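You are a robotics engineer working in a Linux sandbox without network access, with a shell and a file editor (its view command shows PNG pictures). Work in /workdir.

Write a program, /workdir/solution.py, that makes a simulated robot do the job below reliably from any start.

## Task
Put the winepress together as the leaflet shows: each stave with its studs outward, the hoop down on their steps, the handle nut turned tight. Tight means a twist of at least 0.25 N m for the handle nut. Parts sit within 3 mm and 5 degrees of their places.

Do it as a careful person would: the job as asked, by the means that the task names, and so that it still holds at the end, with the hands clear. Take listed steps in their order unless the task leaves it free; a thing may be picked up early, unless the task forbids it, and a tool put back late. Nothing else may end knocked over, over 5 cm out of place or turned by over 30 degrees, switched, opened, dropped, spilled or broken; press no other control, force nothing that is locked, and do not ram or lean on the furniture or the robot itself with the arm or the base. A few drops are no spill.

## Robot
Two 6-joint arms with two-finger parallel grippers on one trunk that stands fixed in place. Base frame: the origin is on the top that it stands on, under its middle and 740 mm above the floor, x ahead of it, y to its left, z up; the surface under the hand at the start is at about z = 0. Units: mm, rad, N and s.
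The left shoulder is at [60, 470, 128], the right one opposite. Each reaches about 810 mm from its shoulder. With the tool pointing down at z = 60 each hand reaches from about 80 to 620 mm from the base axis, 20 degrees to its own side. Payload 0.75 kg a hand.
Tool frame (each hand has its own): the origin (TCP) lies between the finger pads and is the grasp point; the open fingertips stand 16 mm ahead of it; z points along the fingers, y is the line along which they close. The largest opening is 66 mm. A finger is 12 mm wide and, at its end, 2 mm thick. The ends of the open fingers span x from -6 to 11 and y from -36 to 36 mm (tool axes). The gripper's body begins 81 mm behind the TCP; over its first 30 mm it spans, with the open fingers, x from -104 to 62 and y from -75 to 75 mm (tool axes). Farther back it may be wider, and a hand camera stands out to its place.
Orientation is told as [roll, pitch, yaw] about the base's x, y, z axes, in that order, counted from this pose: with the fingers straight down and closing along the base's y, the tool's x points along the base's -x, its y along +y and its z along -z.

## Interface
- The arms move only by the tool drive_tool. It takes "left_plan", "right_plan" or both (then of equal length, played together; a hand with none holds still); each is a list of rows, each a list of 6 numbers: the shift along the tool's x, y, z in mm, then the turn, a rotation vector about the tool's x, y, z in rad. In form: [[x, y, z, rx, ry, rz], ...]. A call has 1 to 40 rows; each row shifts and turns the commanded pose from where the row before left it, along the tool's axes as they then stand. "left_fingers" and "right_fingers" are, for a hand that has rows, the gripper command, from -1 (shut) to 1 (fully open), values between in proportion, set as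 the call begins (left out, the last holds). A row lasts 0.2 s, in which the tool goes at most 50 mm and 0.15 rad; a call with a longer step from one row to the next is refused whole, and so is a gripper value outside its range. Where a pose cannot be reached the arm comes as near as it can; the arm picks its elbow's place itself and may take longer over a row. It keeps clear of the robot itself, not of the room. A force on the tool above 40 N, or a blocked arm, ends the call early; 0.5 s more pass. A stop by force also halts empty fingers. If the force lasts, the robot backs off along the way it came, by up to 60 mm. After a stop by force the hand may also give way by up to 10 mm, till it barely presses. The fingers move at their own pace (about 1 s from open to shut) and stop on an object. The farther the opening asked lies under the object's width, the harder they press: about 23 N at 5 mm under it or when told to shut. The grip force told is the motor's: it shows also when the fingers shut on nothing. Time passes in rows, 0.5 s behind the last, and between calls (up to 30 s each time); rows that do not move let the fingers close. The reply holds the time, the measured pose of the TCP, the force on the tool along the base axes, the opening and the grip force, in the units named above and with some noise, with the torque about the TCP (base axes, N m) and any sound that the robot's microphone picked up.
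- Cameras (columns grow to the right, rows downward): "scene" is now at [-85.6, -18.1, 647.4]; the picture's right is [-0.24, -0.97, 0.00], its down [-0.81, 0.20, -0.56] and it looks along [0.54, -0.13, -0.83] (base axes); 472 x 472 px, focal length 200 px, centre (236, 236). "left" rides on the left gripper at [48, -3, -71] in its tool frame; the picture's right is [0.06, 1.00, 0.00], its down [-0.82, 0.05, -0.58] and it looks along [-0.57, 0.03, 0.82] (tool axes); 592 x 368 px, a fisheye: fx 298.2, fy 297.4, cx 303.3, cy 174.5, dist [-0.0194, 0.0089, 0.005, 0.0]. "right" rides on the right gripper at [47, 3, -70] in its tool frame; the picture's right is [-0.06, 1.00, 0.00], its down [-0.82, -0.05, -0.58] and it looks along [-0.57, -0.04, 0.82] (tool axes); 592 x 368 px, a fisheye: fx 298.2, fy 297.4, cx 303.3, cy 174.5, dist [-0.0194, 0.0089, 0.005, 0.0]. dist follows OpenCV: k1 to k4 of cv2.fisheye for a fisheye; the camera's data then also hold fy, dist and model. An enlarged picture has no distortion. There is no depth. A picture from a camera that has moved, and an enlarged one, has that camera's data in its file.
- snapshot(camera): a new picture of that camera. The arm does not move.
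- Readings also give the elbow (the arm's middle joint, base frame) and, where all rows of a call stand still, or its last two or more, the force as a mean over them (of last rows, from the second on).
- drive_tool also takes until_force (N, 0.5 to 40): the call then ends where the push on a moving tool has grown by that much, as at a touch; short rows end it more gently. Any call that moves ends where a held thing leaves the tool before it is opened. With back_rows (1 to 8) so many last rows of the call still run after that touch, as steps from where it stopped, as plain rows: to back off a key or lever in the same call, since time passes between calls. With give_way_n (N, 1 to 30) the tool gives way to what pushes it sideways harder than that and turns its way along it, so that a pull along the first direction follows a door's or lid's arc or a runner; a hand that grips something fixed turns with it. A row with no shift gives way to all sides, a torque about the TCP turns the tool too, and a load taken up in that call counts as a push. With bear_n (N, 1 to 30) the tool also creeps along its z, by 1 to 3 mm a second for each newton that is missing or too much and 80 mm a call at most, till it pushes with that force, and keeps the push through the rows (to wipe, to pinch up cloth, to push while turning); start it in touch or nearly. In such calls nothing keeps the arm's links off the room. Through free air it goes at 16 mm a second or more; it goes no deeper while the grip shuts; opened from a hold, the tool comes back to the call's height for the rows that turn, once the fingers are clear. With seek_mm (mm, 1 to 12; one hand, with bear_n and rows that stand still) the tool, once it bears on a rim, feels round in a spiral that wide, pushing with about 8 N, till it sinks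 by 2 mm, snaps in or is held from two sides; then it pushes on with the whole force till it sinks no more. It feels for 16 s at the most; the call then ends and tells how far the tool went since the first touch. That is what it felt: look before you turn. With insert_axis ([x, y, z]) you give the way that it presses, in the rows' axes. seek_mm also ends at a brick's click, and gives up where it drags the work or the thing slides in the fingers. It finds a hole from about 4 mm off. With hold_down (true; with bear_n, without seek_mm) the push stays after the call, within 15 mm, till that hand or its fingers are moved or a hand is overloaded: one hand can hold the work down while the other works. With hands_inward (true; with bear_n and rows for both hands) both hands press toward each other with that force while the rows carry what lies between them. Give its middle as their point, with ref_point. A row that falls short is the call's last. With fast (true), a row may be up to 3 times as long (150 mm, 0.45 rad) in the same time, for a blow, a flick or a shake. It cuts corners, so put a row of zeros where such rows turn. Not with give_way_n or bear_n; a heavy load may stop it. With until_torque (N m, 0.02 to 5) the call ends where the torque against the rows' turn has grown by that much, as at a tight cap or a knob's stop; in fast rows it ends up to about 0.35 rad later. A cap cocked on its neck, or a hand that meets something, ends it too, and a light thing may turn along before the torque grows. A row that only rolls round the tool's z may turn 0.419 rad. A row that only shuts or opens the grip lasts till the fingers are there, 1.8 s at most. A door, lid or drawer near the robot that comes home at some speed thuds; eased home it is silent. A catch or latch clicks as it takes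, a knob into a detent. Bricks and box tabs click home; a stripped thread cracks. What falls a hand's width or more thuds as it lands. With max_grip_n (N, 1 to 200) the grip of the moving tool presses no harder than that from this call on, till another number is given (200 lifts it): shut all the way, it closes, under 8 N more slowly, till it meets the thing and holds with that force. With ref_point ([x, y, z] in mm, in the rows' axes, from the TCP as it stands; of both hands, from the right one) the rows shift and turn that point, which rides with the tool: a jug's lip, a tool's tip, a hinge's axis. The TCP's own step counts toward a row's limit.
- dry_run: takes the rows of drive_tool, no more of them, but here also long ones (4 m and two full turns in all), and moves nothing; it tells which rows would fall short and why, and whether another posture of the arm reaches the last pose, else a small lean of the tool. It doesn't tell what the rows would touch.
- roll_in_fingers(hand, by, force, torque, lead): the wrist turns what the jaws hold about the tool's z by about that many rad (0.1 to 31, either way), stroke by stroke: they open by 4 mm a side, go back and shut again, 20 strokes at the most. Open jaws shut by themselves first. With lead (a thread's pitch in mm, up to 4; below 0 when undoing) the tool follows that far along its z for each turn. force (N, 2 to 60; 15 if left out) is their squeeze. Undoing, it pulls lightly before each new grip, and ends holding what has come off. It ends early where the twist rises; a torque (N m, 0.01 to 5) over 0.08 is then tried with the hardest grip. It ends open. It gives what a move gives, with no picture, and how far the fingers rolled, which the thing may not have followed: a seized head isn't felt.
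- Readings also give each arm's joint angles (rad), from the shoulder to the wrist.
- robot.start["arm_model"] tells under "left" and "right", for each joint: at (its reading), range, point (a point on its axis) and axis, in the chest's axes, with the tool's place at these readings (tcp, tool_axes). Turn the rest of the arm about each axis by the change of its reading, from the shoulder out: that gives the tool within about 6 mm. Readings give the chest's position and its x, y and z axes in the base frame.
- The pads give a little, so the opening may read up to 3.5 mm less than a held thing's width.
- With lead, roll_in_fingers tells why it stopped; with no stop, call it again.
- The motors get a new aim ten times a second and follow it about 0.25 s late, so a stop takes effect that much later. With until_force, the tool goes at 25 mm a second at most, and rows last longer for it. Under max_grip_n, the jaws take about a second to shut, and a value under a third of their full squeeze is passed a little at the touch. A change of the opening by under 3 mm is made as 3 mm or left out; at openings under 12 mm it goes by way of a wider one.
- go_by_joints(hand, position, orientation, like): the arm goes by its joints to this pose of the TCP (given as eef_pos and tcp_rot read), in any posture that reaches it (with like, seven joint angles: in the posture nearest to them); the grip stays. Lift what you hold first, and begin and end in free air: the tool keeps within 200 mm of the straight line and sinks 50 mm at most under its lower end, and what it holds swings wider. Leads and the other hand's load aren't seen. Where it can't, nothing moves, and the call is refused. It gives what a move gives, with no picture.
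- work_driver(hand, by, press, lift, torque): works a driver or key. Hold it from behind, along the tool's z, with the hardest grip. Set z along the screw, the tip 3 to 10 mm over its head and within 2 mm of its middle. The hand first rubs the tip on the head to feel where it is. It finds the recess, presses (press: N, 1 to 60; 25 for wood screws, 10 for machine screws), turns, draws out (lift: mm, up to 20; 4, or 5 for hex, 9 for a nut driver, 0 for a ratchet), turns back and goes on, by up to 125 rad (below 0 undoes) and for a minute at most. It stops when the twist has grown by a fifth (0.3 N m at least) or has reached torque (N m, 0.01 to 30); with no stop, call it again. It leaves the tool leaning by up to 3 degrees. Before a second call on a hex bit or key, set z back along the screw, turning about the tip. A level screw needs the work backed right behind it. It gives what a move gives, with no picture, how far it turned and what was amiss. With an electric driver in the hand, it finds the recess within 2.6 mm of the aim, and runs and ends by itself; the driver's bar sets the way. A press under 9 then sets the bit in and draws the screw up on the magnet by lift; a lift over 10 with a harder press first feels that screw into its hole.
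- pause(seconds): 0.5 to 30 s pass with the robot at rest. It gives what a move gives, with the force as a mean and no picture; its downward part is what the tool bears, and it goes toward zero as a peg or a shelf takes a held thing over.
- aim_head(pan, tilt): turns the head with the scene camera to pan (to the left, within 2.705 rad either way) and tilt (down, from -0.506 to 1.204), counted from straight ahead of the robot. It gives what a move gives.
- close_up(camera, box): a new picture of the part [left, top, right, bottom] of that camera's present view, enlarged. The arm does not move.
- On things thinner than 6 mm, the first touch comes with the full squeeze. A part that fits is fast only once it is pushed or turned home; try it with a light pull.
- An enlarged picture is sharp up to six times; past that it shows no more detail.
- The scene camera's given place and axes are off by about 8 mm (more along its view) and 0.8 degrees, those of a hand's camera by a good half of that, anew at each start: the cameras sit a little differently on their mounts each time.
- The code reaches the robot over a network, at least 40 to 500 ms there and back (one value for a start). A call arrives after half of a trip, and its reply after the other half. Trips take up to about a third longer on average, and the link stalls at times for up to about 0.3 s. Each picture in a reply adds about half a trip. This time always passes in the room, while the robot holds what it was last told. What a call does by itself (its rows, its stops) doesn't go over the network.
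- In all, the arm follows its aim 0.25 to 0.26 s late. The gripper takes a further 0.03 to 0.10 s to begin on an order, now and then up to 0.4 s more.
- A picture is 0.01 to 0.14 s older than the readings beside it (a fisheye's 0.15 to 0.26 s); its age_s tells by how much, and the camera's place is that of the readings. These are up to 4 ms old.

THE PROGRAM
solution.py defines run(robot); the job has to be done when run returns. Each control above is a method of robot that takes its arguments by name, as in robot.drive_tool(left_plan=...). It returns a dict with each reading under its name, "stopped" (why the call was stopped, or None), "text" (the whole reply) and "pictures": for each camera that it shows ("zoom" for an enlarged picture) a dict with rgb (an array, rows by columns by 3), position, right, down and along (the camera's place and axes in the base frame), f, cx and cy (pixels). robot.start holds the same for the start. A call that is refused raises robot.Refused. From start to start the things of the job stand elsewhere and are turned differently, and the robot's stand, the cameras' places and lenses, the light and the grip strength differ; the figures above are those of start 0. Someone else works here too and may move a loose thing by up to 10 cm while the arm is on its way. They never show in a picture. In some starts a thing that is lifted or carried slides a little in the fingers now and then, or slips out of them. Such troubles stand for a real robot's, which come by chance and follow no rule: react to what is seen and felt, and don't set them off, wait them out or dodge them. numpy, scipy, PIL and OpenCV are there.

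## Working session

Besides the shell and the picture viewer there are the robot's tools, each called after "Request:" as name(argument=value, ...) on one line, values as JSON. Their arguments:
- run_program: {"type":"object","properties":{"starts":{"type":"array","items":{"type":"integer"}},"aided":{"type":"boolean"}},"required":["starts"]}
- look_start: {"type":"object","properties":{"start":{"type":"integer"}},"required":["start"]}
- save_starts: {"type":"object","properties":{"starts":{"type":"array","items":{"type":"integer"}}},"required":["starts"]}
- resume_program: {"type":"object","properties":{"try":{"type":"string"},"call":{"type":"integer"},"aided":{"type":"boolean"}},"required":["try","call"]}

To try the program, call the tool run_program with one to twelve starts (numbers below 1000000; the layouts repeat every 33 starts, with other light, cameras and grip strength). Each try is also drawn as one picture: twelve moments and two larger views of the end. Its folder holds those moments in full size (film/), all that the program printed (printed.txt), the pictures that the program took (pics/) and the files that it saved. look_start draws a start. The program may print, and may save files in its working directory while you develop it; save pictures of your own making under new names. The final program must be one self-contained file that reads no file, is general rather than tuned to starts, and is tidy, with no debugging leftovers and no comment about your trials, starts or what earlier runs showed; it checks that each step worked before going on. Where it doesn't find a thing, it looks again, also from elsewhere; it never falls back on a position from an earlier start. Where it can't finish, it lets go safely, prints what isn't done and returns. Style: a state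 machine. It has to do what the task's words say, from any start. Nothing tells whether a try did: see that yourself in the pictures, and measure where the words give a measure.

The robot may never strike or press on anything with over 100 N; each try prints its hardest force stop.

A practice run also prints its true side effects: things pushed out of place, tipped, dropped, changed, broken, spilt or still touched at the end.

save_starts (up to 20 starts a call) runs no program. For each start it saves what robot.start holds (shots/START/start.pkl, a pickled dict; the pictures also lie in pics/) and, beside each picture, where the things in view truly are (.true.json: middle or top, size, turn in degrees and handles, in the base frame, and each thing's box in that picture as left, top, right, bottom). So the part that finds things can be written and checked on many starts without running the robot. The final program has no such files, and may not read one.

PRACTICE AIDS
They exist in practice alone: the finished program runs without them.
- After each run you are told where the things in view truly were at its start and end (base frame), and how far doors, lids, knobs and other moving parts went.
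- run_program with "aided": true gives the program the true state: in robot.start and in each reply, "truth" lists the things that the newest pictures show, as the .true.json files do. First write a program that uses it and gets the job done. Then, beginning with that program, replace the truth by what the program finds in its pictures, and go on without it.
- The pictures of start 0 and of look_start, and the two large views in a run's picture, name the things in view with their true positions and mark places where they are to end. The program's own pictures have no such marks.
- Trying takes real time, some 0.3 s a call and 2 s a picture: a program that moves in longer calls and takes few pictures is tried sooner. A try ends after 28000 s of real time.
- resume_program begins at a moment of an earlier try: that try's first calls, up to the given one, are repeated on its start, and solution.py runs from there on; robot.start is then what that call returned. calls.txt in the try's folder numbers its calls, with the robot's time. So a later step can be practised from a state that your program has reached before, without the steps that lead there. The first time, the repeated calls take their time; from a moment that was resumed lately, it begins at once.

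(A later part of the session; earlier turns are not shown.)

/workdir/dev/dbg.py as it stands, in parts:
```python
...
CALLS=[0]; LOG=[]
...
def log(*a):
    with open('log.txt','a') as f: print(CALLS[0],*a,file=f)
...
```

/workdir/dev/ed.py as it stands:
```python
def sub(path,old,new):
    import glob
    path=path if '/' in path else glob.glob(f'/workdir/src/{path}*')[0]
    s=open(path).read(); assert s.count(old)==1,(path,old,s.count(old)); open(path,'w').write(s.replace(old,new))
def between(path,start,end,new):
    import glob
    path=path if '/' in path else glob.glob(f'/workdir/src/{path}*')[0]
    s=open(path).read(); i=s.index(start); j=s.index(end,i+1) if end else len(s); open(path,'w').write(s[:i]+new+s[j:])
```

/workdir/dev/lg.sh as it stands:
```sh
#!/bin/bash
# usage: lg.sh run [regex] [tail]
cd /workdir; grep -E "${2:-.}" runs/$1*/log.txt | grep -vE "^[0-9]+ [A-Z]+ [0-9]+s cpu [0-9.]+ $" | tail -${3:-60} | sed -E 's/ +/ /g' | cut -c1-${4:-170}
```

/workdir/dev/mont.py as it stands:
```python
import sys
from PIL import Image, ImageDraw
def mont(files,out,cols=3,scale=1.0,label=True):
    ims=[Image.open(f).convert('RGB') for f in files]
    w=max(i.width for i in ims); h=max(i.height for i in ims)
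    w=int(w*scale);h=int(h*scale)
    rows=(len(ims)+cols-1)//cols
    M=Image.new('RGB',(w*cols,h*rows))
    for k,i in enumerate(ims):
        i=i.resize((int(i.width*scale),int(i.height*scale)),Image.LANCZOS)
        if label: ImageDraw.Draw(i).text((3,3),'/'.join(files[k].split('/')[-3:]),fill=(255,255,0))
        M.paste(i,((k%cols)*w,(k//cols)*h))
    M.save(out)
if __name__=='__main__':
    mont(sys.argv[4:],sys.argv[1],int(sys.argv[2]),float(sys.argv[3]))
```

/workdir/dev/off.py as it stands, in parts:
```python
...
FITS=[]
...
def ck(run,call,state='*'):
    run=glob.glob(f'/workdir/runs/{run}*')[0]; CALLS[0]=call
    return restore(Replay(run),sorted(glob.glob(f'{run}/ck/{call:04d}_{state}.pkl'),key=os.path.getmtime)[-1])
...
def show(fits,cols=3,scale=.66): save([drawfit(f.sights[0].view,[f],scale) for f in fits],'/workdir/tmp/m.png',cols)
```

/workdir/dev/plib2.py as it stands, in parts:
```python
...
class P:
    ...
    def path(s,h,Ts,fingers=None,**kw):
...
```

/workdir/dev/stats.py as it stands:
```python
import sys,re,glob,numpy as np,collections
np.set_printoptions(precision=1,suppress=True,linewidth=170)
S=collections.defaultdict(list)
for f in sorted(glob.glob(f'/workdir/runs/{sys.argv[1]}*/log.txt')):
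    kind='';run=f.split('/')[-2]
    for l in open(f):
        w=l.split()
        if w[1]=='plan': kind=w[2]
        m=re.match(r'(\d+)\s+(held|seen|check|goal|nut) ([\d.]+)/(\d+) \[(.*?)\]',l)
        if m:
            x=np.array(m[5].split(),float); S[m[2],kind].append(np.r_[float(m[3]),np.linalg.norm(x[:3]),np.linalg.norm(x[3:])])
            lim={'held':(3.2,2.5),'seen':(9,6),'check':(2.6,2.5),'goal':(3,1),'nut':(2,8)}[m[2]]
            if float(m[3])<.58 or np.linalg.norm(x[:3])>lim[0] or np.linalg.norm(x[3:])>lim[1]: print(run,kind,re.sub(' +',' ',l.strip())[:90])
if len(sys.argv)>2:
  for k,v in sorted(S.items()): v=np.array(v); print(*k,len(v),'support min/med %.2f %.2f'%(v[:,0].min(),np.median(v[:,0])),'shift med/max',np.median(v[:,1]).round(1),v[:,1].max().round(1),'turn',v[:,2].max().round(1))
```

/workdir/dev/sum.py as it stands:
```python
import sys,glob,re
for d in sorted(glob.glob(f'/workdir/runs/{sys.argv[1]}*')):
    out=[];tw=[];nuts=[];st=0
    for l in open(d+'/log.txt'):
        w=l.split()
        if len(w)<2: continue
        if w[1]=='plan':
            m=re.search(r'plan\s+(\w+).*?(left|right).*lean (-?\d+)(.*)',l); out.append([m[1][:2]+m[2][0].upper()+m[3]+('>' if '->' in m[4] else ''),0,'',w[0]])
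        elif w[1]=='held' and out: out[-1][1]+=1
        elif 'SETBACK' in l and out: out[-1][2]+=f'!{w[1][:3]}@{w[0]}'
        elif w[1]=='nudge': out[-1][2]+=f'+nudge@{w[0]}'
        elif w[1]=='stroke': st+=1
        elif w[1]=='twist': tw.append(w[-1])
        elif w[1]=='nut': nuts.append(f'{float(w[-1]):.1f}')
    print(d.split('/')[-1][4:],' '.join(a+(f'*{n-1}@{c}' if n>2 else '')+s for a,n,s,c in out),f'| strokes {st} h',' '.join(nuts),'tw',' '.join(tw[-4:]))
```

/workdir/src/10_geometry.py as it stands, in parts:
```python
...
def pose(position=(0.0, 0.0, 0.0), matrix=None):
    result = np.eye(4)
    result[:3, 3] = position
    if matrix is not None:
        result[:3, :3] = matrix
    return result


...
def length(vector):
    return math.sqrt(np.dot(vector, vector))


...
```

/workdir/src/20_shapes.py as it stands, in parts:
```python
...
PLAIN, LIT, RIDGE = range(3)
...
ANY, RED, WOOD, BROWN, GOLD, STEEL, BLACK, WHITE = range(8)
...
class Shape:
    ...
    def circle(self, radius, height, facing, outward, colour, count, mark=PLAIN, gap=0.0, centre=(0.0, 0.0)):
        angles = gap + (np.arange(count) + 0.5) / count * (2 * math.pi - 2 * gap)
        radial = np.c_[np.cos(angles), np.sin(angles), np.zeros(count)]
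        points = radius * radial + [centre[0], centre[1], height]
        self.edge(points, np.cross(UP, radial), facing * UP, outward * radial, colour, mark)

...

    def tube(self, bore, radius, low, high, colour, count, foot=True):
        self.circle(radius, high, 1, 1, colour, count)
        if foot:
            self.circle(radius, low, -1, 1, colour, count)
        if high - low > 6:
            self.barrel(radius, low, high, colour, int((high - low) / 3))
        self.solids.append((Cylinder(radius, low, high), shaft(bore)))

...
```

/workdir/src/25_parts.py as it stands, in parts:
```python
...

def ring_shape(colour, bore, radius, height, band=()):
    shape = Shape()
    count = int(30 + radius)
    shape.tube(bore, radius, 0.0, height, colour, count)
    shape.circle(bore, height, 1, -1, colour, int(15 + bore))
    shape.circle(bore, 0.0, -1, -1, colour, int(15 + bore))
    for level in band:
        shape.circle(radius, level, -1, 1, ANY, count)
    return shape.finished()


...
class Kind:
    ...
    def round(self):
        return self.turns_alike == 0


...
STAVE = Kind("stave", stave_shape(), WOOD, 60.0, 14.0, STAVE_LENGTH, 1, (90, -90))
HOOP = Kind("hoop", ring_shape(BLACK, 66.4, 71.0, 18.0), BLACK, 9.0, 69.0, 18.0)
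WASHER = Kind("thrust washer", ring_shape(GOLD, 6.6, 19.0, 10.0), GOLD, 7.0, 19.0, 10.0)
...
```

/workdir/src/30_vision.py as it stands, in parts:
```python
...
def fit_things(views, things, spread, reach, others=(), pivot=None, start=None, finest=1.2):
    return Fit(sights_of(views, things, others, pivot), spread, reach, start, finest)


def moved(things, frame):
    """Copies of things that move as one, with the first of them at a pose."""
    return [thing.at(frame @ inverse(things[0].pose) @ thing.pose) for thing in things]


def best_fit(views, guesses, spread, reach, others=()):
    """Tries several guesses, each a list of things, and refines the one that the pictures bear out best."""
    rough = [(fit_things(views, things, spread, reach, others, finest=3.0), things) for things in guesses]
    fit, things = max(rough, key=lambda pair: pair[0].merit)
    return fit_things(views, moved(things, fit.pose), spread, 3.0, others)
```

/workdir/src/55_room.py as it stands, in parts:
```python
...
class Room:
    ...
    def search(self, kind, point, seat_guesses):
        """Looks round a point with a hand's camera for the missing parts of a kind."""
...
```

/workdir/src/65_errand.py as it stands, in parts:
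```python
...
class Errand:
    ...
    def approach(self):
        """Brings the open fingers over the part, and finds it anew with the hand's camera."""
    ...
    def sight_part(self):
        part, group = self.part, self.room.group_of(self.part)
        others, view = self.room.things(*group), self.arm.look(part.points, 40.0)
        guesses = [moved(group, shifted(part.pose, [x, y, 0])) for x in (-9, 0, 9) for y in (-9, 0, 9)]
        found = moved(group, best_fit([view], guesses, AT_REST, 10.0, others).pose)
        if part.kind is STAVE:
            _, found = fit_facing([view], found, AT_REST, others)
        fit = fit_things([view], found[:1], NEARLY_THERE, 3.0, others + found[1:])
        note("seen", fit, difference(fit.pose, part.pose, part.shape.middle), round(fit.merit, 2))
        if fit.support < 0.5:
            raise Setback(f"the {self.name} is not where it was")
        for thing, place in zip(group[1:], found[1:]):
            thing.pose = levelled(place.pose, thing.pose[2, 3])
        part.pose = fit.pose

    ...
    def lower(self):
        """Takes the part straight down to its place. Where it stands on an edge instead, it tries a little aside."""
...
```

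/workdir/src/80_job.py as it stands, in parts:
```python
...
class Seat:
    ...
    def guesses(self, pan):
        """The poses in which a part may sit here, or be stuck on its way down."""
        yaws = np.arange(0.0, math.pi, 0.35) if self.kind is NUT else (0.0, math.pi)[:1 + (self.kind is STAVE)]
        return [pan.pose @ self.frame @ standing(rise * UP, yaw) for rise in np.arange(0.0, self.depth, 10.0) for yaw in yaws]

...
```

```bash
cd /workdir; python dev/sum.py 032; python dev/stats.py 032 | cut -c1-150 | tail -22; ls runs/032_start100/film | head -20
```

```text
start100 drL25 prR25 spR25 spR25 stL-0> stR25 stL-25 stL-0> stR15 stL15 stL45*4@353 stL-15 stL25 stL0 stL15 stL15 hoR15 thR25 haL25 | strokes 12 h 10.6 6.1 2.9 -0.3 tw 0.32 0.55 0.6 0.68
start102 drL25 prR25 spR25 spR25 stL0 stL0 stL0 stL15 stL-0 stL-25 stL-0*2@358 stL-35 stL15*2@422 stL-15*2@457 hoR15 thL-25 haL-15 | strokes 12 h 10.0 6.3 2.8 -0.1 tw 0.44 0.53 0.59 0.67
start70 drR25 prR25 spR25 spR-25 stL35 stL25 stL-0> stR15 stL15 stL-0> stR15 stL-15*2@386 stL25*2@421 stL0 stL15 stL15*2@509 hoR15 thL25 haL25 | strokes 12 h 10.6 6.4 2.9 0.0 tw 0.46 0.48 0.56 0.63
start71 drR-15 prR0!GRA@115 prR15 spR0 spR0 stR25 stR25 stR35 stR35!CHE@313 stL0> stR-0 stL-0> stR0 stL35 stL0> stR0 stL0>*2@510 stR-0*2@540 stL0> stR0 hoR-0!GRA@635 hoR0+nudge@677 thR0 haL-0> haR0 | strokes 12 h 9.9 6.0 2.7 0.3 tw 0.44 0.52 0.61 0.6
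start72 drR0 prR0 spR15 spR0 stL-0> stR0 stL35 stL0> stR0*2@296 stL-25 stL0> stR0 stR35 stL0> stR-0 stL0> stR-0 stL35 stL35 hoR0 thL35*2@621 haR25 | strokes 12 h 9.7 5.9 2.4 -0.2 tw 0.4 0.5 0.56 0.55
start73 drL25 prR-35 spR25 spR-25 stL-25 stL15 stL-0> stR15 stL15 stL-35*4@330 stL0 stL15 stL0 stL15 stL0 hoR15 thL15 haL25 | strokes 12 h 9.9 5.8 2.2 -0.2 tw 0.47 0.5 0.6 0.72
start74 drL15 prR-35 spR35 spR-35 stL-0 stL0 stL15 stL0 stL-15 stL15 stL-25 stL15 stL0> stR25 stL-25 hoR-25 thL15 haL25 | strokes 12 h 10.0 6.2 2.6 -0.0 tw 0.45 0.45 0.59 0.67
start75 drR25 prR25 spL25 spR25 stL-25 stL-0> stR15 stL15 stL-0> stR15 stL15 stL-35 stL0 stL25 stL-15*2@456 stL15 hoR0 thL-25 haR25 | strokes 12 h 9.6 6.2 2.8 0.1 tw 0.43 0.51 0.6 0.64
032_start100 stave 215 check 0.85/217 [-0.3 0.2 3.3 0.1 0.3 0.1]
032_start100 stave 296 check 0.89/189 [ 0.6 0.7 3.1 -0.3 0.2 0.2]
032_start102 thrust 534 held 0.80/74 [-0.1 -0. -0.2 -0.2 -4.8 -0. ] [0. 0. 0.] [74, 0]
032_start71 drain 92 held 0.86/104 [-0.3 -0.1 -0. -0.2 -3.7 -0. ] [0. 0. 0.] [104]
032_start71 drain 96 held 0.81/253 [-0.5 0. 0. -0.4 -5.8 -0. ] [0.1 0.5 0.2] [98, 155]
032_start71 pressing 147 held 0.85/248 [ 1.7 0. 6.8 0. -0.2 0. ] [-0.2 0.3 0. ] [142, 106]
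032_start71 stave 272 held 0.72/92 [-1.6 -0.7 0.9 0.3 4.1 -0.4] [0. 0. 0.] [92]
032_start71 stave 277 held 0.81/206 [ 1.7 -0. -0.8 0.3 -4.4 0.1] [-0.3 0. -0.2] [89, 117]
032_start71 stave 313 check 0.48/224 [ 0.1 0.3 0.3 -0.1 0.1 1.6]
032_start71 stave 481 check 0.55/221 [-1.8 1.8 3.9 1.4 -0.2 1. ]
032_start71 stave 499 held 0.86/255 [-0.1 0.3 6. -1.5 0.4 0. ] [0. 0. 0.1] [138, 117]
032_start71 stave 600 check 0.52/225 [ 0.5 -0.3 0.2 -0.2 -0.4 -0.1]
032_start71 hoop 632 seen 0.54/188 [ 4.8 -4.5 -4.4 0.1 0.3 -0.1] 0.33
032_start71 handle 720 held 0.87/64 [ 0.8 0.3 0.2 0.9 -3.5 0.7] [0. 0. 0.] [64]
032_start72 stave 320 held 0.91/268 [ 0.2 0. -0.2 0.1 2.6 -0.1] [-0. 0.1 -0.1] [138, 130]
032_start72 stave 458 check 0.81/190 [ 1. -3. -0.1 -1.3 -0.3 0.1]
032_start72 stave 565 check 0.73/236 [-1.6 0.3 2.2 -0. -0.2 0.2]
032_start72 stave 582 goal 0.55/13 [ 0.2 -0.5 0.3 -0. 0. 0. ]
032_start74 stave 427 check 0.72/342 [ 3. 1.4 -2.8 0.2 -0.2 -0.4]
032_start75 stave 480 held 0.81/64 [-0.4 -0.2 -0.4 0.5 -5.3 0.6] [-0. -0. -0.1] [58, 6]
032_start75 handle 658 nut 0.87/216 [ 0.2 0.2 0. 0.2 0.1 -8.3] 2.791696221242204
00_0s.png
01_42s.png
02_100s.png
03_145s.png
04_237s.png
05_338s.png
06_546s.png
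07_750s.png
08_928s.png
09_1086s.png
10_1348s.png
11_1520s.png
```

View /workdir/runs/032_start71/film.png

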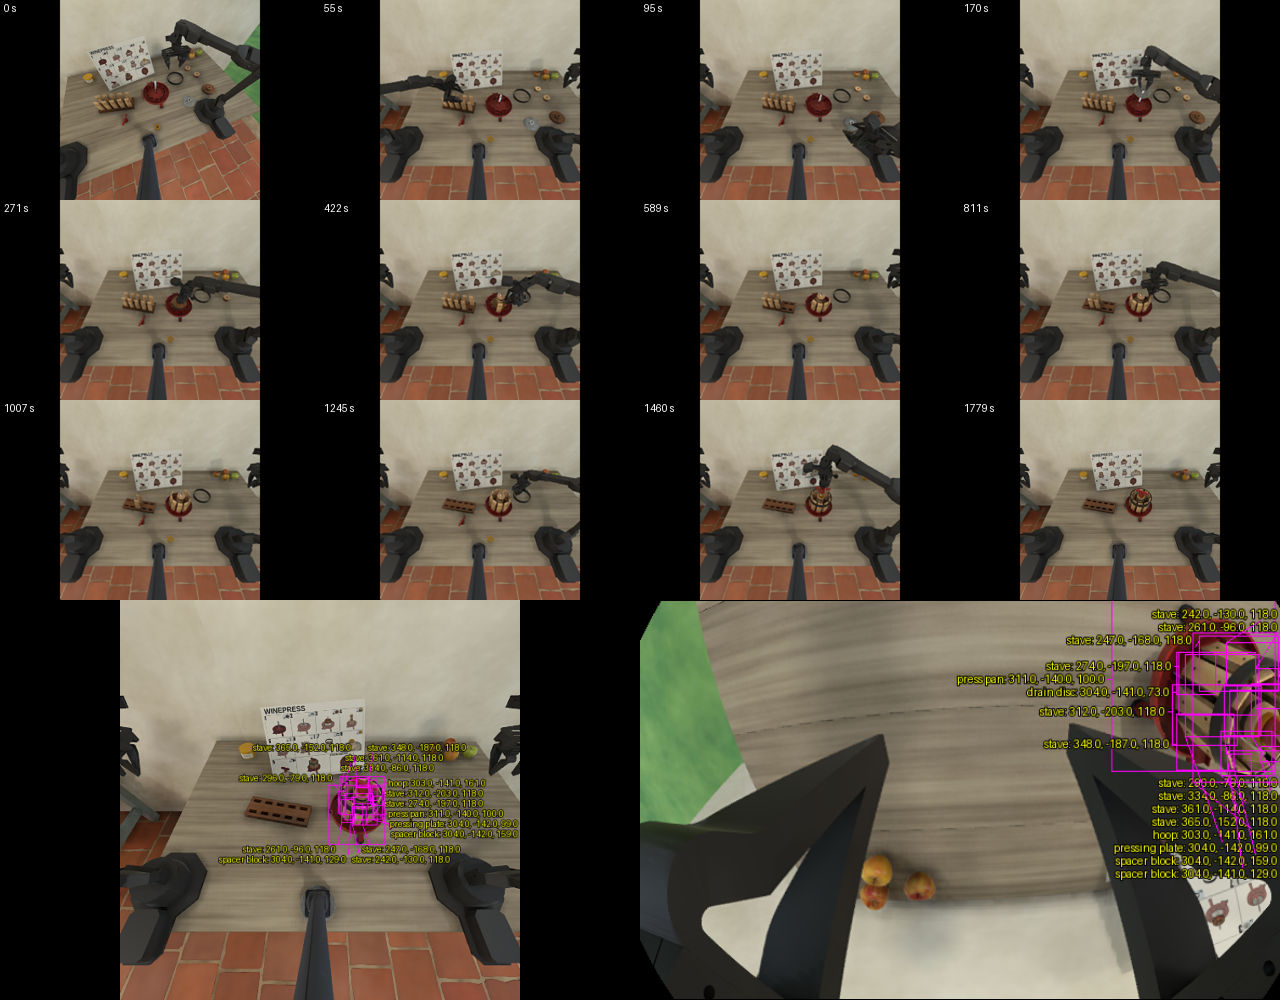

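```bash
cd /workdir; dev/lg.sh 032_start71 . 2000 170 | awk '($1>=108 && $1<=140) || ($1>=305 && $1<=335) || ($1>=622 && $1<=690)' | cut -c1-140; cd runs/032_start71; python ../../dev/mont.py ../../tmp/m.png 4 0.5 n0313_check*.jpg n0481_check*.jpg n0600_check*.jpg n063[0-4]_seen*.jpg n06[45]*_seen*.jpg
```

```text
110 seen 0.94/142 [-0.9 0.8 1.3 -0. -0.1 -0. ] 0.77
114 grasp [-0.1 1.5 -0.7 0.2 0.2 0.2] 43.0
115 TEXT drive_tool stopped in row 7 (right hand): the held thing left the tool; the commanded pose is now the measured one right joints all
115 GRASP 210s cpu 0.0 SETBACK
121 find 0.34/142 [ 302.8 -140.5 76.2] pressing plate 0.11
124 facing [66.8 58.2]
124 rack 0.70/1833 [333.9 155.7 0.6] 0.6681468691608772
131 find 0.92/187 [ 231.4 -576.5 -0. ] pressing plate 0.69
132 plan pressing plate right [ 231. -576. -0.] cost 2/2 slide 8 lean 15 
136 seen 0.84/170 [-0.6 1.1 1.2 -0. -0.1 0. ] 0.72
140 grasp [ 0.1 -0.7 -1. -0.1 0.2 0.2] 43.0
306 hover [ 0.4 0.3 25.8 0.2 -0. 0.1]
307 push [ 0.4 0.7 14. 0.1 0.1 -0.3] 12.0 [3. 1.2 5.2]
307 hover [ 0.4 0.7 14. 0.1 0.1 -0.3]
308 push [ 0.5 0.7 0.6 0.1 0.1 -0.1] -1.5 [3.6 0.6 6.7]
313 check 0.48/224 [ 0.1 0.3 0.3 -0.1 0.1 1.6]
313 CHECK 576s cpu 0.3 SETBACK
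318 find 0.88/122 [ 273.4 -196.5 64.3] stave 0.77
321 facing [66.2 59. ]
321 rack 0.69/1193 [333.7 155.5 0.8] 0.662305515432076
327 plan stave left [377. 245. 6.] cost 1/0 slide 0 lean 0 -> [145. 0. 0.]
331 facing [75. 41.5]
331 seen 0.83/136 [-1. 0.8 3.7 0.2 0. 0.7] 0.7
335 grasp [-0.4 -0.6 -0.7 0.2 -0.2 0.2] 5.8
622 push [ 0.5 0.6 2.6 0.3 -0.2 -0. ] -1.5 [ 5.5 5.1 14.9]
627 check 0.93/230 [ 0.5 0. 0.1 -0.1 -0.1 -0.2]
628 plan hoop right [ 437. -368. 0.] cost 0/3 slide 20 lean -0 
632 seen 0.54/188 [ 4.8 -4.5 -4.4 0.1 0.3 -0.1] 0.33
635 TEXT drive_tool stopped in row 2 (right hand): the force on the tool passed its limit at 48 N (the readings are from after the stop); th
635 GRASP 1252s cpu 0.0 SETBACK
641 find 0.22/128 [ 306.7 -141.2 140.9] hoop 0.07
644 facing [70.2 70.2]
644 rack 0.72/219 [332.2 156.7 1.4] 0.7015421247378187
648 find 0.79/276 [ 441.6 -365.8 0. ] hoop 0.64
649 plan hoop right [ 442. -366. 0.] cost 0/3 slide 20 lean 0 
653 seen 0.72/181 [-0.7 0.3 1.6 -0.1 -0.2 0. ] 0.46
657 grasp [-0.6 0.2 -0.9 0. 0.2 -0.8] 4.0
660 held 0.60/138 [ 1.3 0.1 2.1 -0.4 0.9 -0.2] [0. 0. 0.] [138]
664 held 0.64/418 [-0.6 -0.4 -0.4 1.6 -1.1 0. ] [-0.4 1.2 -0.6] [153, 265]
666 hover [ 1.4 -1.2 26.5 -0.2 0.4 0.2]
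667 push [-1.8 0.6 21.4 0.1 -0.2 0. ] 20.0 [12.7 11.7 2.6]
672 check 0.83/362 [-1.5 1. 0.5 -0. -0. 0. ]
677 nudge [-0.7 0.3 -1. -0. -0.1 -0. ] 2.54 0.0007111235610305117
682 check 0.75/167 [ 0.4 -0.1 -0.2 -0.1 -0.1 0. ]
683 plan thrust washer right [ 79. -74. -0.] cost 0/0 slide 0 lean 0 
687 seen 0.87/98 [ 0.7 0.7 -0.5 0.1 0. 0. ] 0.71
```

View /workdir/tmp/m.png

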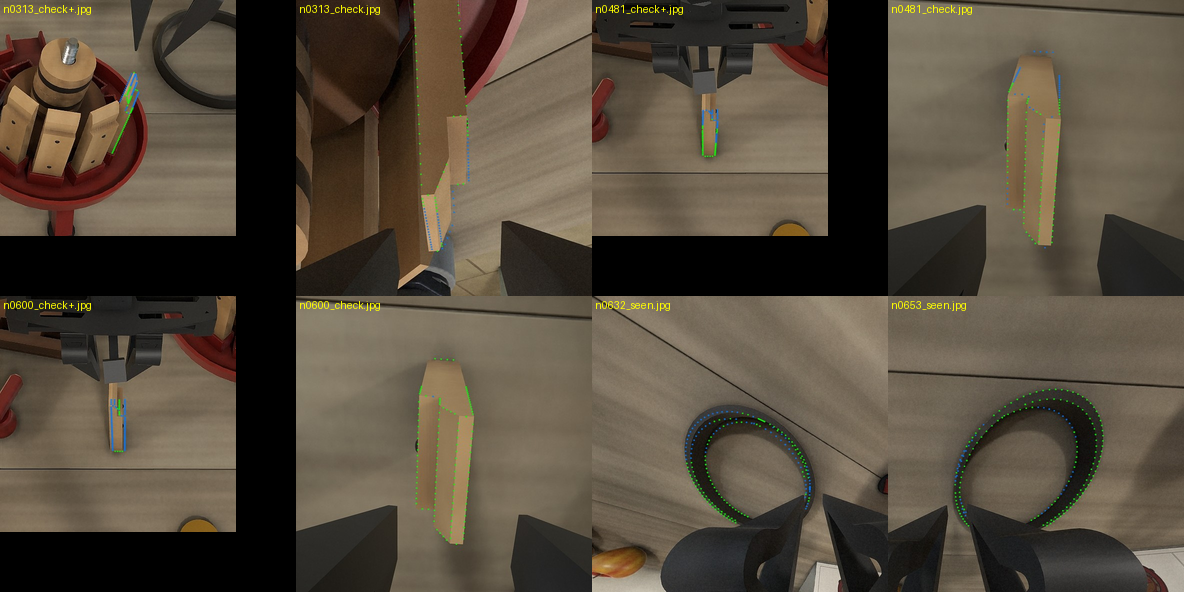

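```bash
cd /workdir; dev/lg.sh 032_start100 "held|goal|push|check|hover" 2000 170 | awk '($1>=353 && $1<=410)' | cut -c1-120; echo;  dev/lg.sh 032_start73 "held|goal|push|check" 2000 170 | awk '($1>=330 && $1<=385)' | cut -c1-120; cat > tmp/a.py <<'E'
exec(open('/workdir/dev/off.py').read())
job=ck('032_start71',628,'APPROACH'); e=job.errand
old=best_fit
def best_fit(views,guesses,spread,reach,others=()):
    for things in guesses:
        r=fit_things(views,things,spread,reach,others,finest=3.0); f=fit_things(views,moved(things,r.pose),spread,3.0,others)
        print(things[0].pose[:3,3],r.pose[:3,3],round(r.merit,2),f.pose[:3,3],round(f.merit,2),round(f.support,2))
    return old(views,guesses,spread,reach,others)
e.approach()
E
python tmp/a.py
```

```text
364 held 0.85/70 [-0.7 0.2 0.7 -0.3 1.8 0. ] [0. 0. 0.] [70]
368 goal 0.77/11 [-0.4 0.2 -0.7 0. 0. 0. ]
370 held 0.90/76 [ 0.3 -0.1 0.2 0.3 -0. 0.3] [0. 0. 0.] [76, 0]
372 hover [-2.2 -0.7 24.1 -0.1 0.2 0.1]
373 push [ 2.4 0.6 19.9 0.8 0. -0.7] 12.0 [-1.3 2. 7.8]
376 goal 0.74/17 [-0.1 0.3 -0.9 0. 0. 0. ]
378 held 0.89/80 [ 0.1 0.1 0.1 -0.2 -0.1 0.2] [0. 0. 0.] [80, 0]
380 hover [-0.2 -0.4 27.1 -0. -0.2 0. ]
381 push [ 2.3 1.9 19.9 1. 0. -0.6] 12.0 [ 0.6 -13.4 13.5]
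384 goal 0.75/18 [-0.2 0.2 -0.8 0. 0. 0. ]
386 held 0.89/81 [ 0.1 -0. -0. -0. -0.1 0. ] [0. 0. 0.] [81, 0]
388 hover [ 0.3 -0.8 25.2 -0.2 -0.1 0. ]
389 push [ 1.3 2.8 19.7 1.2 0.2 -0.5] 12.0 [-1.5 -4.2 10.7]
392 goal 0.79/12 [-0.5 0.2 -0.7 0. 0. 0. ]
394 held 0.90/84 [ 0.1 0. -0. -0.2 -0.1 0.1] [0. 0. 0.] [84, 0]
396 hover [-0.4 -0.8 24.4 -0.1 -0.1 0. ]
397 push [ 0.2 -1.1 12.2 -0.2 0.3 -0. ] 12.0 [ 0.5 -4.9 4.5]
397 hover [ 0.2 -1.1 12.2 -0.2 0.3 -0. ]
398 push [ 0.8 -0.5 0.5 -0.1 -0. 0. ] -1.5 [-0.6 -1.3 5.6]
403 check 0.93/132 [-0.3 -0.3 -0.3 0.2 -0.1 0.1]

341 held 0.76/61 [ 0.7 -0.4 -1.6 0.8 0.9 -0.6] [0. 0. 0.] [61]
345 goal 0.68/35 [-0.3 -0.4 -0.4 0. -0. -0.1]
347 held 0.65/62 [-0. -0. 0. 0.2 0. 0.2] [0. 0. 0.] [62, 0]
350 push [-0.1 -0. 16. -0.1 -0.4 0.1] 12.0 [ 6. -20.3 3.2]
351 push [ 0.9 0.4 3.9 0.6 -0.1 -0.3] -1.5 [ 1.3 -9. 10.6]
354 goal 0.72/44 [-0.4 -0.5 -0.1 0. 0. -0.1]
356 held 0.66/45 [ 0. -0. -0.1 0.1 0. 0.2] [0. 0. 0.] [45, 0]
359 push [-1.3 0.1 10.3 -0. 0.4 -0.1] 12.0 [ 0.2 -2.9 5.8]
360 push [ 0.7 1.9 3.8 0.9 0.1 -0.4] -1.5 [ -0.2 -11.2 15. ]
363 goal 0.73/49 [-0.4 -0.5 -0.2 0. -0. -0.2]
365 held 0.64/48 [-0.1 -0.1 -0.5 0.1 0. 0.3] [0. 0. 0.] [48, 0]
368 push [-1. 1.2 12.8 -0. 0.4 0.1] 12.0 [ 0.3 -3.1 5.1]
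369 push [ 0.7 2. 4.5 0.9 0. -0.3] -1.5 [ 1.6 -10.1 14.6]
372 goal 0.72/38 [-0.4 -0.4 -0.2 0. -0. -0.1]
374 held 0.72/62 [-0.5 0.1 2. -0.2 -2.4 -0.2] [0. 0. 0.] [62, 0]
377 push [-0.6 0.1 10.6 -0.3 -0.1 0.1] 12.0 [ 1.1 -4.8 5.2]
378 push [ 0.9 1. 2.3 0.3 -0. -0.3] -1.5 [ 2.2 -9.1 10.8]
383 check 0.72/130 [ 0.5 -1. -0.1 -0.4 -0.3 -0.2]
[ 428.2 -376.9    0. ] [ 431.2 -374.3   -1.4] 0.11 [ 431.5 -374.9   -1.6] 0.14 0.27
[ 428.2 -367.9    0. ] [ 434.2 -368.     0.6] 0.11 [ 436.5 -368.     1. ] 0.33 0.76
[ 428.2 -358.9    0. ] [ 434.1 -363.7    1.1] 0.17 [ 434.1 -363.3    1. ] 0.18 0.32
[ 437.2 -376.9    0. ] [ 438.8 -371.6   -2.6] 0.25 [ 438.2 -371.5   -2.4] 0.23 0.48
[ 437.2 -367.9    0. ] [ 441.7 -369.    -2.6] 0.2 [ 442.  -371.    -3.8] 0.29 0.46
[ 437.2 -358.9    0. ] [ 440.5 -366.1   -1.1] 0.18 [ 440.2 -366.    -1.1] 0.21 0.34
[ 446.2 -376.9    0. ] [ 441.8 -371.5   -3.7] 0.34 [ 441.9 -372.2   -4.3] 0.32 0.52
[ 446.2 -367.9    0. ] [ 442.2 -370.2   -3.6] 0.24 [ 442.  -371.1   -3.8] 0.29 0.47
[ 446.2 -358.9    0. ] [ 443.7 -366.8   -2.9] 0.16 [ 443.8 -369.1   -4.5] 0.22 0.36
632 seen 0.54/188 [ 4.8 -4.5 -4.4  0.1  0.3 -0.1] 0.33
```

```bash
cd /workdir; cat > dev/re.py <<'E'
"""usage: re.py runprefix[,..] STATE [kind regex] [threshold]; replays one state from all checkpoints"""
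exec(open('/workdir/dev/off.py').read())
import re as _re
if os.path.exists('/workdir/tmp/patch.py'): exec(open('/workdir/tmp/patch.py').read())
rows=[]
def note(tag,fit,d=None,*more):
    if fit is not None and tag!='goal': rows.append((name,tag,CALLS[0],fit.support,fit.merit,fit.samples,np.array(d)))
for prefix in sys.argv[1].split(','):
  for run in sorted(glob.glob(f'/workdir/runs/{prefix}*')):
    for f in sorted(glob.glob(f'{run}/ck/*_{sys.argv[2]}.pkl')):
        job=ck(os.path.basename(run),int(os.path.basename(f)[:4]),sys.argv[2])
        if len(sys.argv)>3 and not _re.search(sys.argv[3],job.errand.name): continue
        name=os.path.basename(run)[-8:]+' '+job.errand.name[:5]
        try: getattr(job,sys.argv[2].lower())()
        except (AssertionError,KeyError): pass
        except Setback as x: print(name,CALLS[0],x)
T=float(sys.argv[4]) if len(sys.argv)>4 else 0.6
for n,t,c,s,m,k,d in rows:
    if s<T or length(d[:3])>3.5: print(n,t,c,f'{s:.2f} {m:.2f} /{k}',d[:6]*[1,1,1,57.3,57.3,57.3],d[6:])
for key in sorted({(r[0].split()[1],r[1]) for r in rows}):
    R=[r for r in rows if (r[0].split()[1],r[1])==key]; S=[r[3] for r in R]; M=[r[4] for r in R]; D=[length(r[6][:3]) for r in R]
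    print(key,len(R),f'support {min(S):.2f} {np.median(S):.2f} merit {min(M):.2f} {np.median(M):.2f} shift {np.median(D):.1f} {max(D):.1f}')
E
mv dev/re.py dev/rep.py; rm -f tmp/patch.py
for st in APPROACH CARRY LOWER CHECK; do python dev/rep.py 031,032 $st hoop; done
python - <<'E'
import sys; sys.path.insert(0,'dev')
from ed import *
sub('20','''    def tube(self, bore, radius, low, high, colour, count, foot=True):
        self.circle(radius, high, 1, 1, colour, count)
        if foot:
            self.circle(radius, low, -1, 1, colour, count)''','''    def tube(self, bore, radius, low, high, colour, count, foot=True, mark=PLAIN):
        self.circle(radius, high, 1, 1, colour, count, mark)
        if foot:
            self.circle(radius, low, -1, 1, colour, count, mark)''')
sub('25','''def ring_shape(colour, bore, radius, height, band=()):''','''def ring_shape(colour, bore, radius, height, band=(), mark=PLAIN):''')
sub('25','''    shape.tube(bore, radius, 0.0, height, colour, count)
    shape.circle(bore, height, 1, -1, colour, int(15 + bore))
    shape.circle(bore, 0.0, -1, -1, colour, int(15 + bore))''','''    shape.tube(bore, radius, 0.0, height, colour, count, mark=mark)
    shape.circle(bore, height, 1, -1, colour, int(15 + bore), mark)
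    shape.circle(bore, 0.0, -1, -1, colour, int(15 + bore), mark)''')
sub('25','ring_shape(BLACK, 66.4, 71.0, 18.0)','ring_shape(BLACK, 66.4, 71.0, 18.0, mark=RIDGE)')
E
echo; for st in APPROACH CARRY LOWER CHECK; do python dev/rep.py 031,032 $st hoop; done
```

```text
_start71 hoop seen 632 0.54 0.33 /188 [ 4.8 -4.5 -4.4  0.1  0.3 -0.1] []
('hoop', 'seen') 12 support 0.54 0.70 merit 0.26 0.35 shift 1.9 7.9
('hoop', 'held') 11 support 0.60 0.69 merit 0.31 0.36 shift 1.5 2.7
('hoop', 'held') 11 support 0.64 0.70 merit 0.37 0.51 shift 0.3 1.2
('hoop', 'check') 11 support 0.60 0.76 merit 0.38 0.53 shift 1.0 1.8

_start74 hoop 489 the hoop is not where it was
_start74 hoop seen 489 0.36 0.31 /127 [ 2.3  3.1 -1.9 -0.1  0.   0. ] []
('hoop', 'seen') 12 support 0.36 0.70 merit 0.24 0.35 shift 1.9 4.3
_start74 hoop held 496 0.66 0.43 /113 [-0.8  0.3  3.8 -0.3 -0.5 -0.1] []
('hoop', 'held') 11 support 0.65 0.73 merit 0.42 0.45 shift 1.2 3.8
('hoop', 'held') 11 support 0.74 0.81 merit 0.51 0.61 shift 0.4 2.8
('hoop', 'check') 11 support 0.76 0.85 merit 0.38 0.58 shift 1.0 1.8
```

```bash
cd /workdir; cat > tmp/a.py <<'E'
exec(open('/workdir/dev/off.py').read())
for run in ('032_start74','032_start71','032_start100','032_start72'):
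    c=[int(l.split()[0]) for l in open(f'/workdir/runs/{run}/log.txt') if 'plan' in l and 'hoop' in l][0]
    job=ck(run,c,'APPROACH')
    try: job.errand.approach()
    except Setback as x: print(x)
show(FITS,2,0.95)
E
python tmp/a.py
```

```text
489 seen 0.36/127 [ 2.3  3.1 -1.9 -0.1  0.   0. ] 0.31
the hoop is not where it was
632 seen 0.77/135 [-0.7 -0.1  1.1 -0.1 -0.1 -0. ] 0.36
543 seen 0.64/145 [-1.7  0.3 -0.8 -0.2 -0.1 -0. ] 0.24
599 seen 0.72/141 [-0.3  0.6 -0.6 -0.2 -0.1 -0. ] 0.41
```

View /workdir/tmp/m.png

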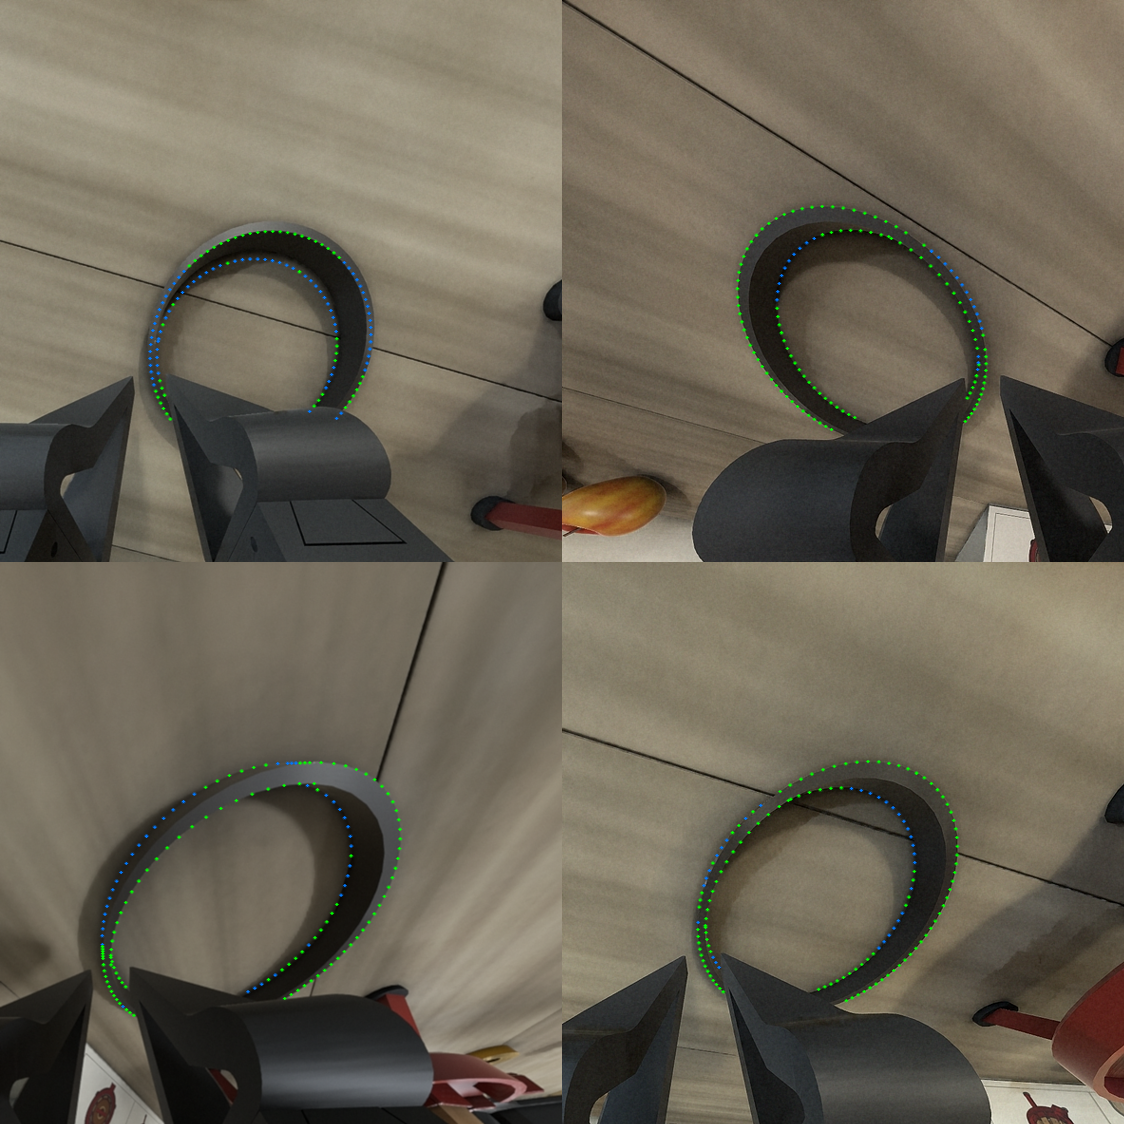

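```bash
cd /workdir; python - <<'E'
import sys; sys.path.insert(0,'dev')
from ed import *
sub('20','''    def tube(self, bore, radius, low, high, colour, count, foot=True, mark=PLAIN):
        self.circle(radius, high, 1, 1, colour, count, mark)
        if foot:
            self.circle(radius, low, -1, 1, colour, count, mark)''','''    def tube(self, bore, radius, low, high, colour, count, foot=True):
        self.circle(radius, high, 1, 1, colour, count)
        if foot:
            self.circle(radius, low, -1, 1, colour, count)''')
sub('25','''def ring_shape(colour, bore, radius, height, band=(), mark=PLAIN):''','''def ring_shape(colour, bore, radius, height, band=()):''')
sub('25','''    shape.tube(bore, radius, 0.0, height, colour, count, mark=mark)
    shape.circle(bore, height, 1, -1, colour, int(15 + bore), mark)
    shape.circle(bore, 0.0, -1, -1, colour, int(15 + bore), mark)''','''    shape.tube(bore, radius, 0.0, height, colour, count)
    shape.circle(bore, height, 1, -1, colour, int(15 + bore))
    shape.circle(bore, 0.0, -1, -1, colour, int(15 + bore))''')
sub('25','ring_shape(BLACK, 66.4, 71.0, 18.0, mark=RIDGE)','ring_shape(ANY, 66.4, 71.0, 18.0)')
E
echo ANY; for st in APPROACH CARRY LOWER CHECK; do python dev/rep.py 031,032 $st hoop; done
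python - <<'E'
import sys; sys.path.insert(0,'/workdir/dev')
from ed import *
between('30','def best_fit',None,'''def best_fit(views, guesses, spread, reach, others=()):
    """Tries several guesses, each a list of things, and refines those that the pictures bear out best."""
    rough = [(fit_things(views, things, spread, reach, others, finest=3.0), things) for things in guesses]
    likeliest = [moved(things, fit.pose) for fit, things in sorted(rough, key=lambda pair: -pair[0].merit)[:3]]
    return max((fit_things(views, things, spread, 3.0, others) for things in guesses[:1] + likeliest),
               key=lambda fit: fit.merit)


''')
sub('65','for x in (-9, 0, 9) for y in (-9, 0, 9)]','for x in (0, -9, 9) for y in (0, -9, 9)]')
E
echo top3; python dev/rep.py 031,032 APPROACH . 0.66
```

```text
ANY
('hoop', 'seen') 12 support 0.66 0.71 merit 0.64 0.68 shift 1.8 2.8
_start67 hoop held 548 0.60 0.57 /156 [ 0.4  0.1  1.   0.5  0.2 -0.1] []
_start69 hoop held 479 0.55 0.53 /153 [ 0.9  0.3  1.4  0.6  0.5 -0.1] []
_start71 hoop held 660 0.56 0.53 /141 [ 1.4  0.2  1.7 -0.1  0.3 -0.2] []
('hoop', 'held') 11 support 0.55 0.68 merit 0.53 0.65 shift 1.6 2.6
('hoop', 'held') 11 support 0.68 0.71 merit 0.67 0.70 shift 0.4 2.2
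_start73 hoop check 540 0.60 0.59 /375 [ 0.4 -0.8  0.2 -0.1 -0.6 -0. ] []
('hoop', 'check') 11 support 0.60 0.77 merit 0.59 0.75 shift 1.0 1.9
top3
_start69 thrus 497 the thrust washer is not where it was
_start68 space seen 139 0.92 0.82 /161 [-2.3  0.3 -4.4 -0.1  0.2  0. ] []
_start69 hoop seen 472 0.66 0.64 /206 [ 0.3  0.2  1.9 -0.2 -0.1  0. ] []
_start69 thrus seen 497 0.06 0.02 /80 [-1.6  0.1  0.2  0.  -0.   0. ] []
start102 stave seen 399 0.83 0.60 /148 [-1.5  0.7  3.8  0.4  0.   0.5] []
_start71 stave seen 331 0.83 0.70 /136 [-1.   0.8  3.7  0.2  0.   0.7] []
_start71 stave seen 463 0.82 0.67 /134 [-2.6  1.5  3.4  0.2  0.3  0.4] []
_start72 stave seen 193 0.82 0.61 /147 [ 5.2 -1.4  2.8 -0.3 -0.7  0.1] []
_start72 stave seen 220 0.93 0.69 /165 [-1.  -2.8  2.1  0.2  0.5  0.4] []
_start72 stave seen 335 0.73 0.54 /83 [-0.7 -1.1  4.4 -0.4 -0.4  0. ] []
_start72 stave seen 385 0.87 0.67 /165 [-2.4 -1.   4.4  0.4  0.5 -0.3] []
_start72 stave seen 411 0.82 0.60 /142 [-4.4  0.3  1.   0.1 -0.   0.3] []
_start72 stave seen 438 0.82 0.71 /132 [ 4.3  0.   2.5  0.5 -0.2 -0.4] []
_start72 stave seen 517 0.83 0.57 /146 [-1.1 -2.5  2.2  0.2  0.5  0.3] []
_start72 thrus seen 625 0.93 0.67 /99 [ 2.1  2.9 -2.7  0.1 -0.1  0. ] []
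_start73 space seen 147 0.88 0.82 /162 [-2.8  0.6 -2.5  0.1  0.1  0. ] []
_start73 stave seen 334 0.81 0.58 /143 [ 0.2  3.5  2.3  0.7 -0.3 -0.2] []
_start74 stave seen 352 0.81 0.60 /83 [ 1.3 -1.6  3.9  0.  -0.3  0.2] []
_start74 stave seen 433 0.77 0.68 /149 [-1.4  0.4  3.5 -0.   0.1 -0.1] []
_start75 space seen 163 0.93 0.87 /163 [-3.5  1.6  0.4 -0.1  0.1  0. ] []
_start75 stave seen 189 0.72 0.52 /83 [ 0.9 -0.   3.5  0.3 -0.8  0.2] []
_start75 stave seen 379 0.77 0.60 /101 [-0.3 -1.3  3.8  0.3  0.2  0.3] []
_start75 stave seen 433 0.77 0.47 /112 [-0.1 -2.8  3.1 -0.  -0.4 -0.1] []
_start75 stave seen 460 0.76 0.55 /90 [-0.6  3.   2.1  0.2 -0.2  0.1] []
('drain', 'seen') 11 support 0.72 0.79 merit 0.36 0.60 shift 1.3 2.0
('handl', 'seen') 12 support 0.71 0.83 merit 0.51 0.67 shift 1.7 2.7
('hoop', 'seen') 12 support 0.66 0.71 merit 0.64 0.68 shift 1.8 2.8
('press', 'seen') 12 support 0.82 0.88 merit 0.35 0.77 shift 1.7 3.2
('space', 'seen') 22 support 0.86 0.91 merit 0.67 0.81 shift 2.3 5.0
('stave', 'seen') 132 support 0.67 0.82 merit 0.38 0.66 shift 2.4 6.1
('thrus', 'seen') 12 support 0.06 0.88 merit 0.02 0.75 shift 1.4 4.5
```

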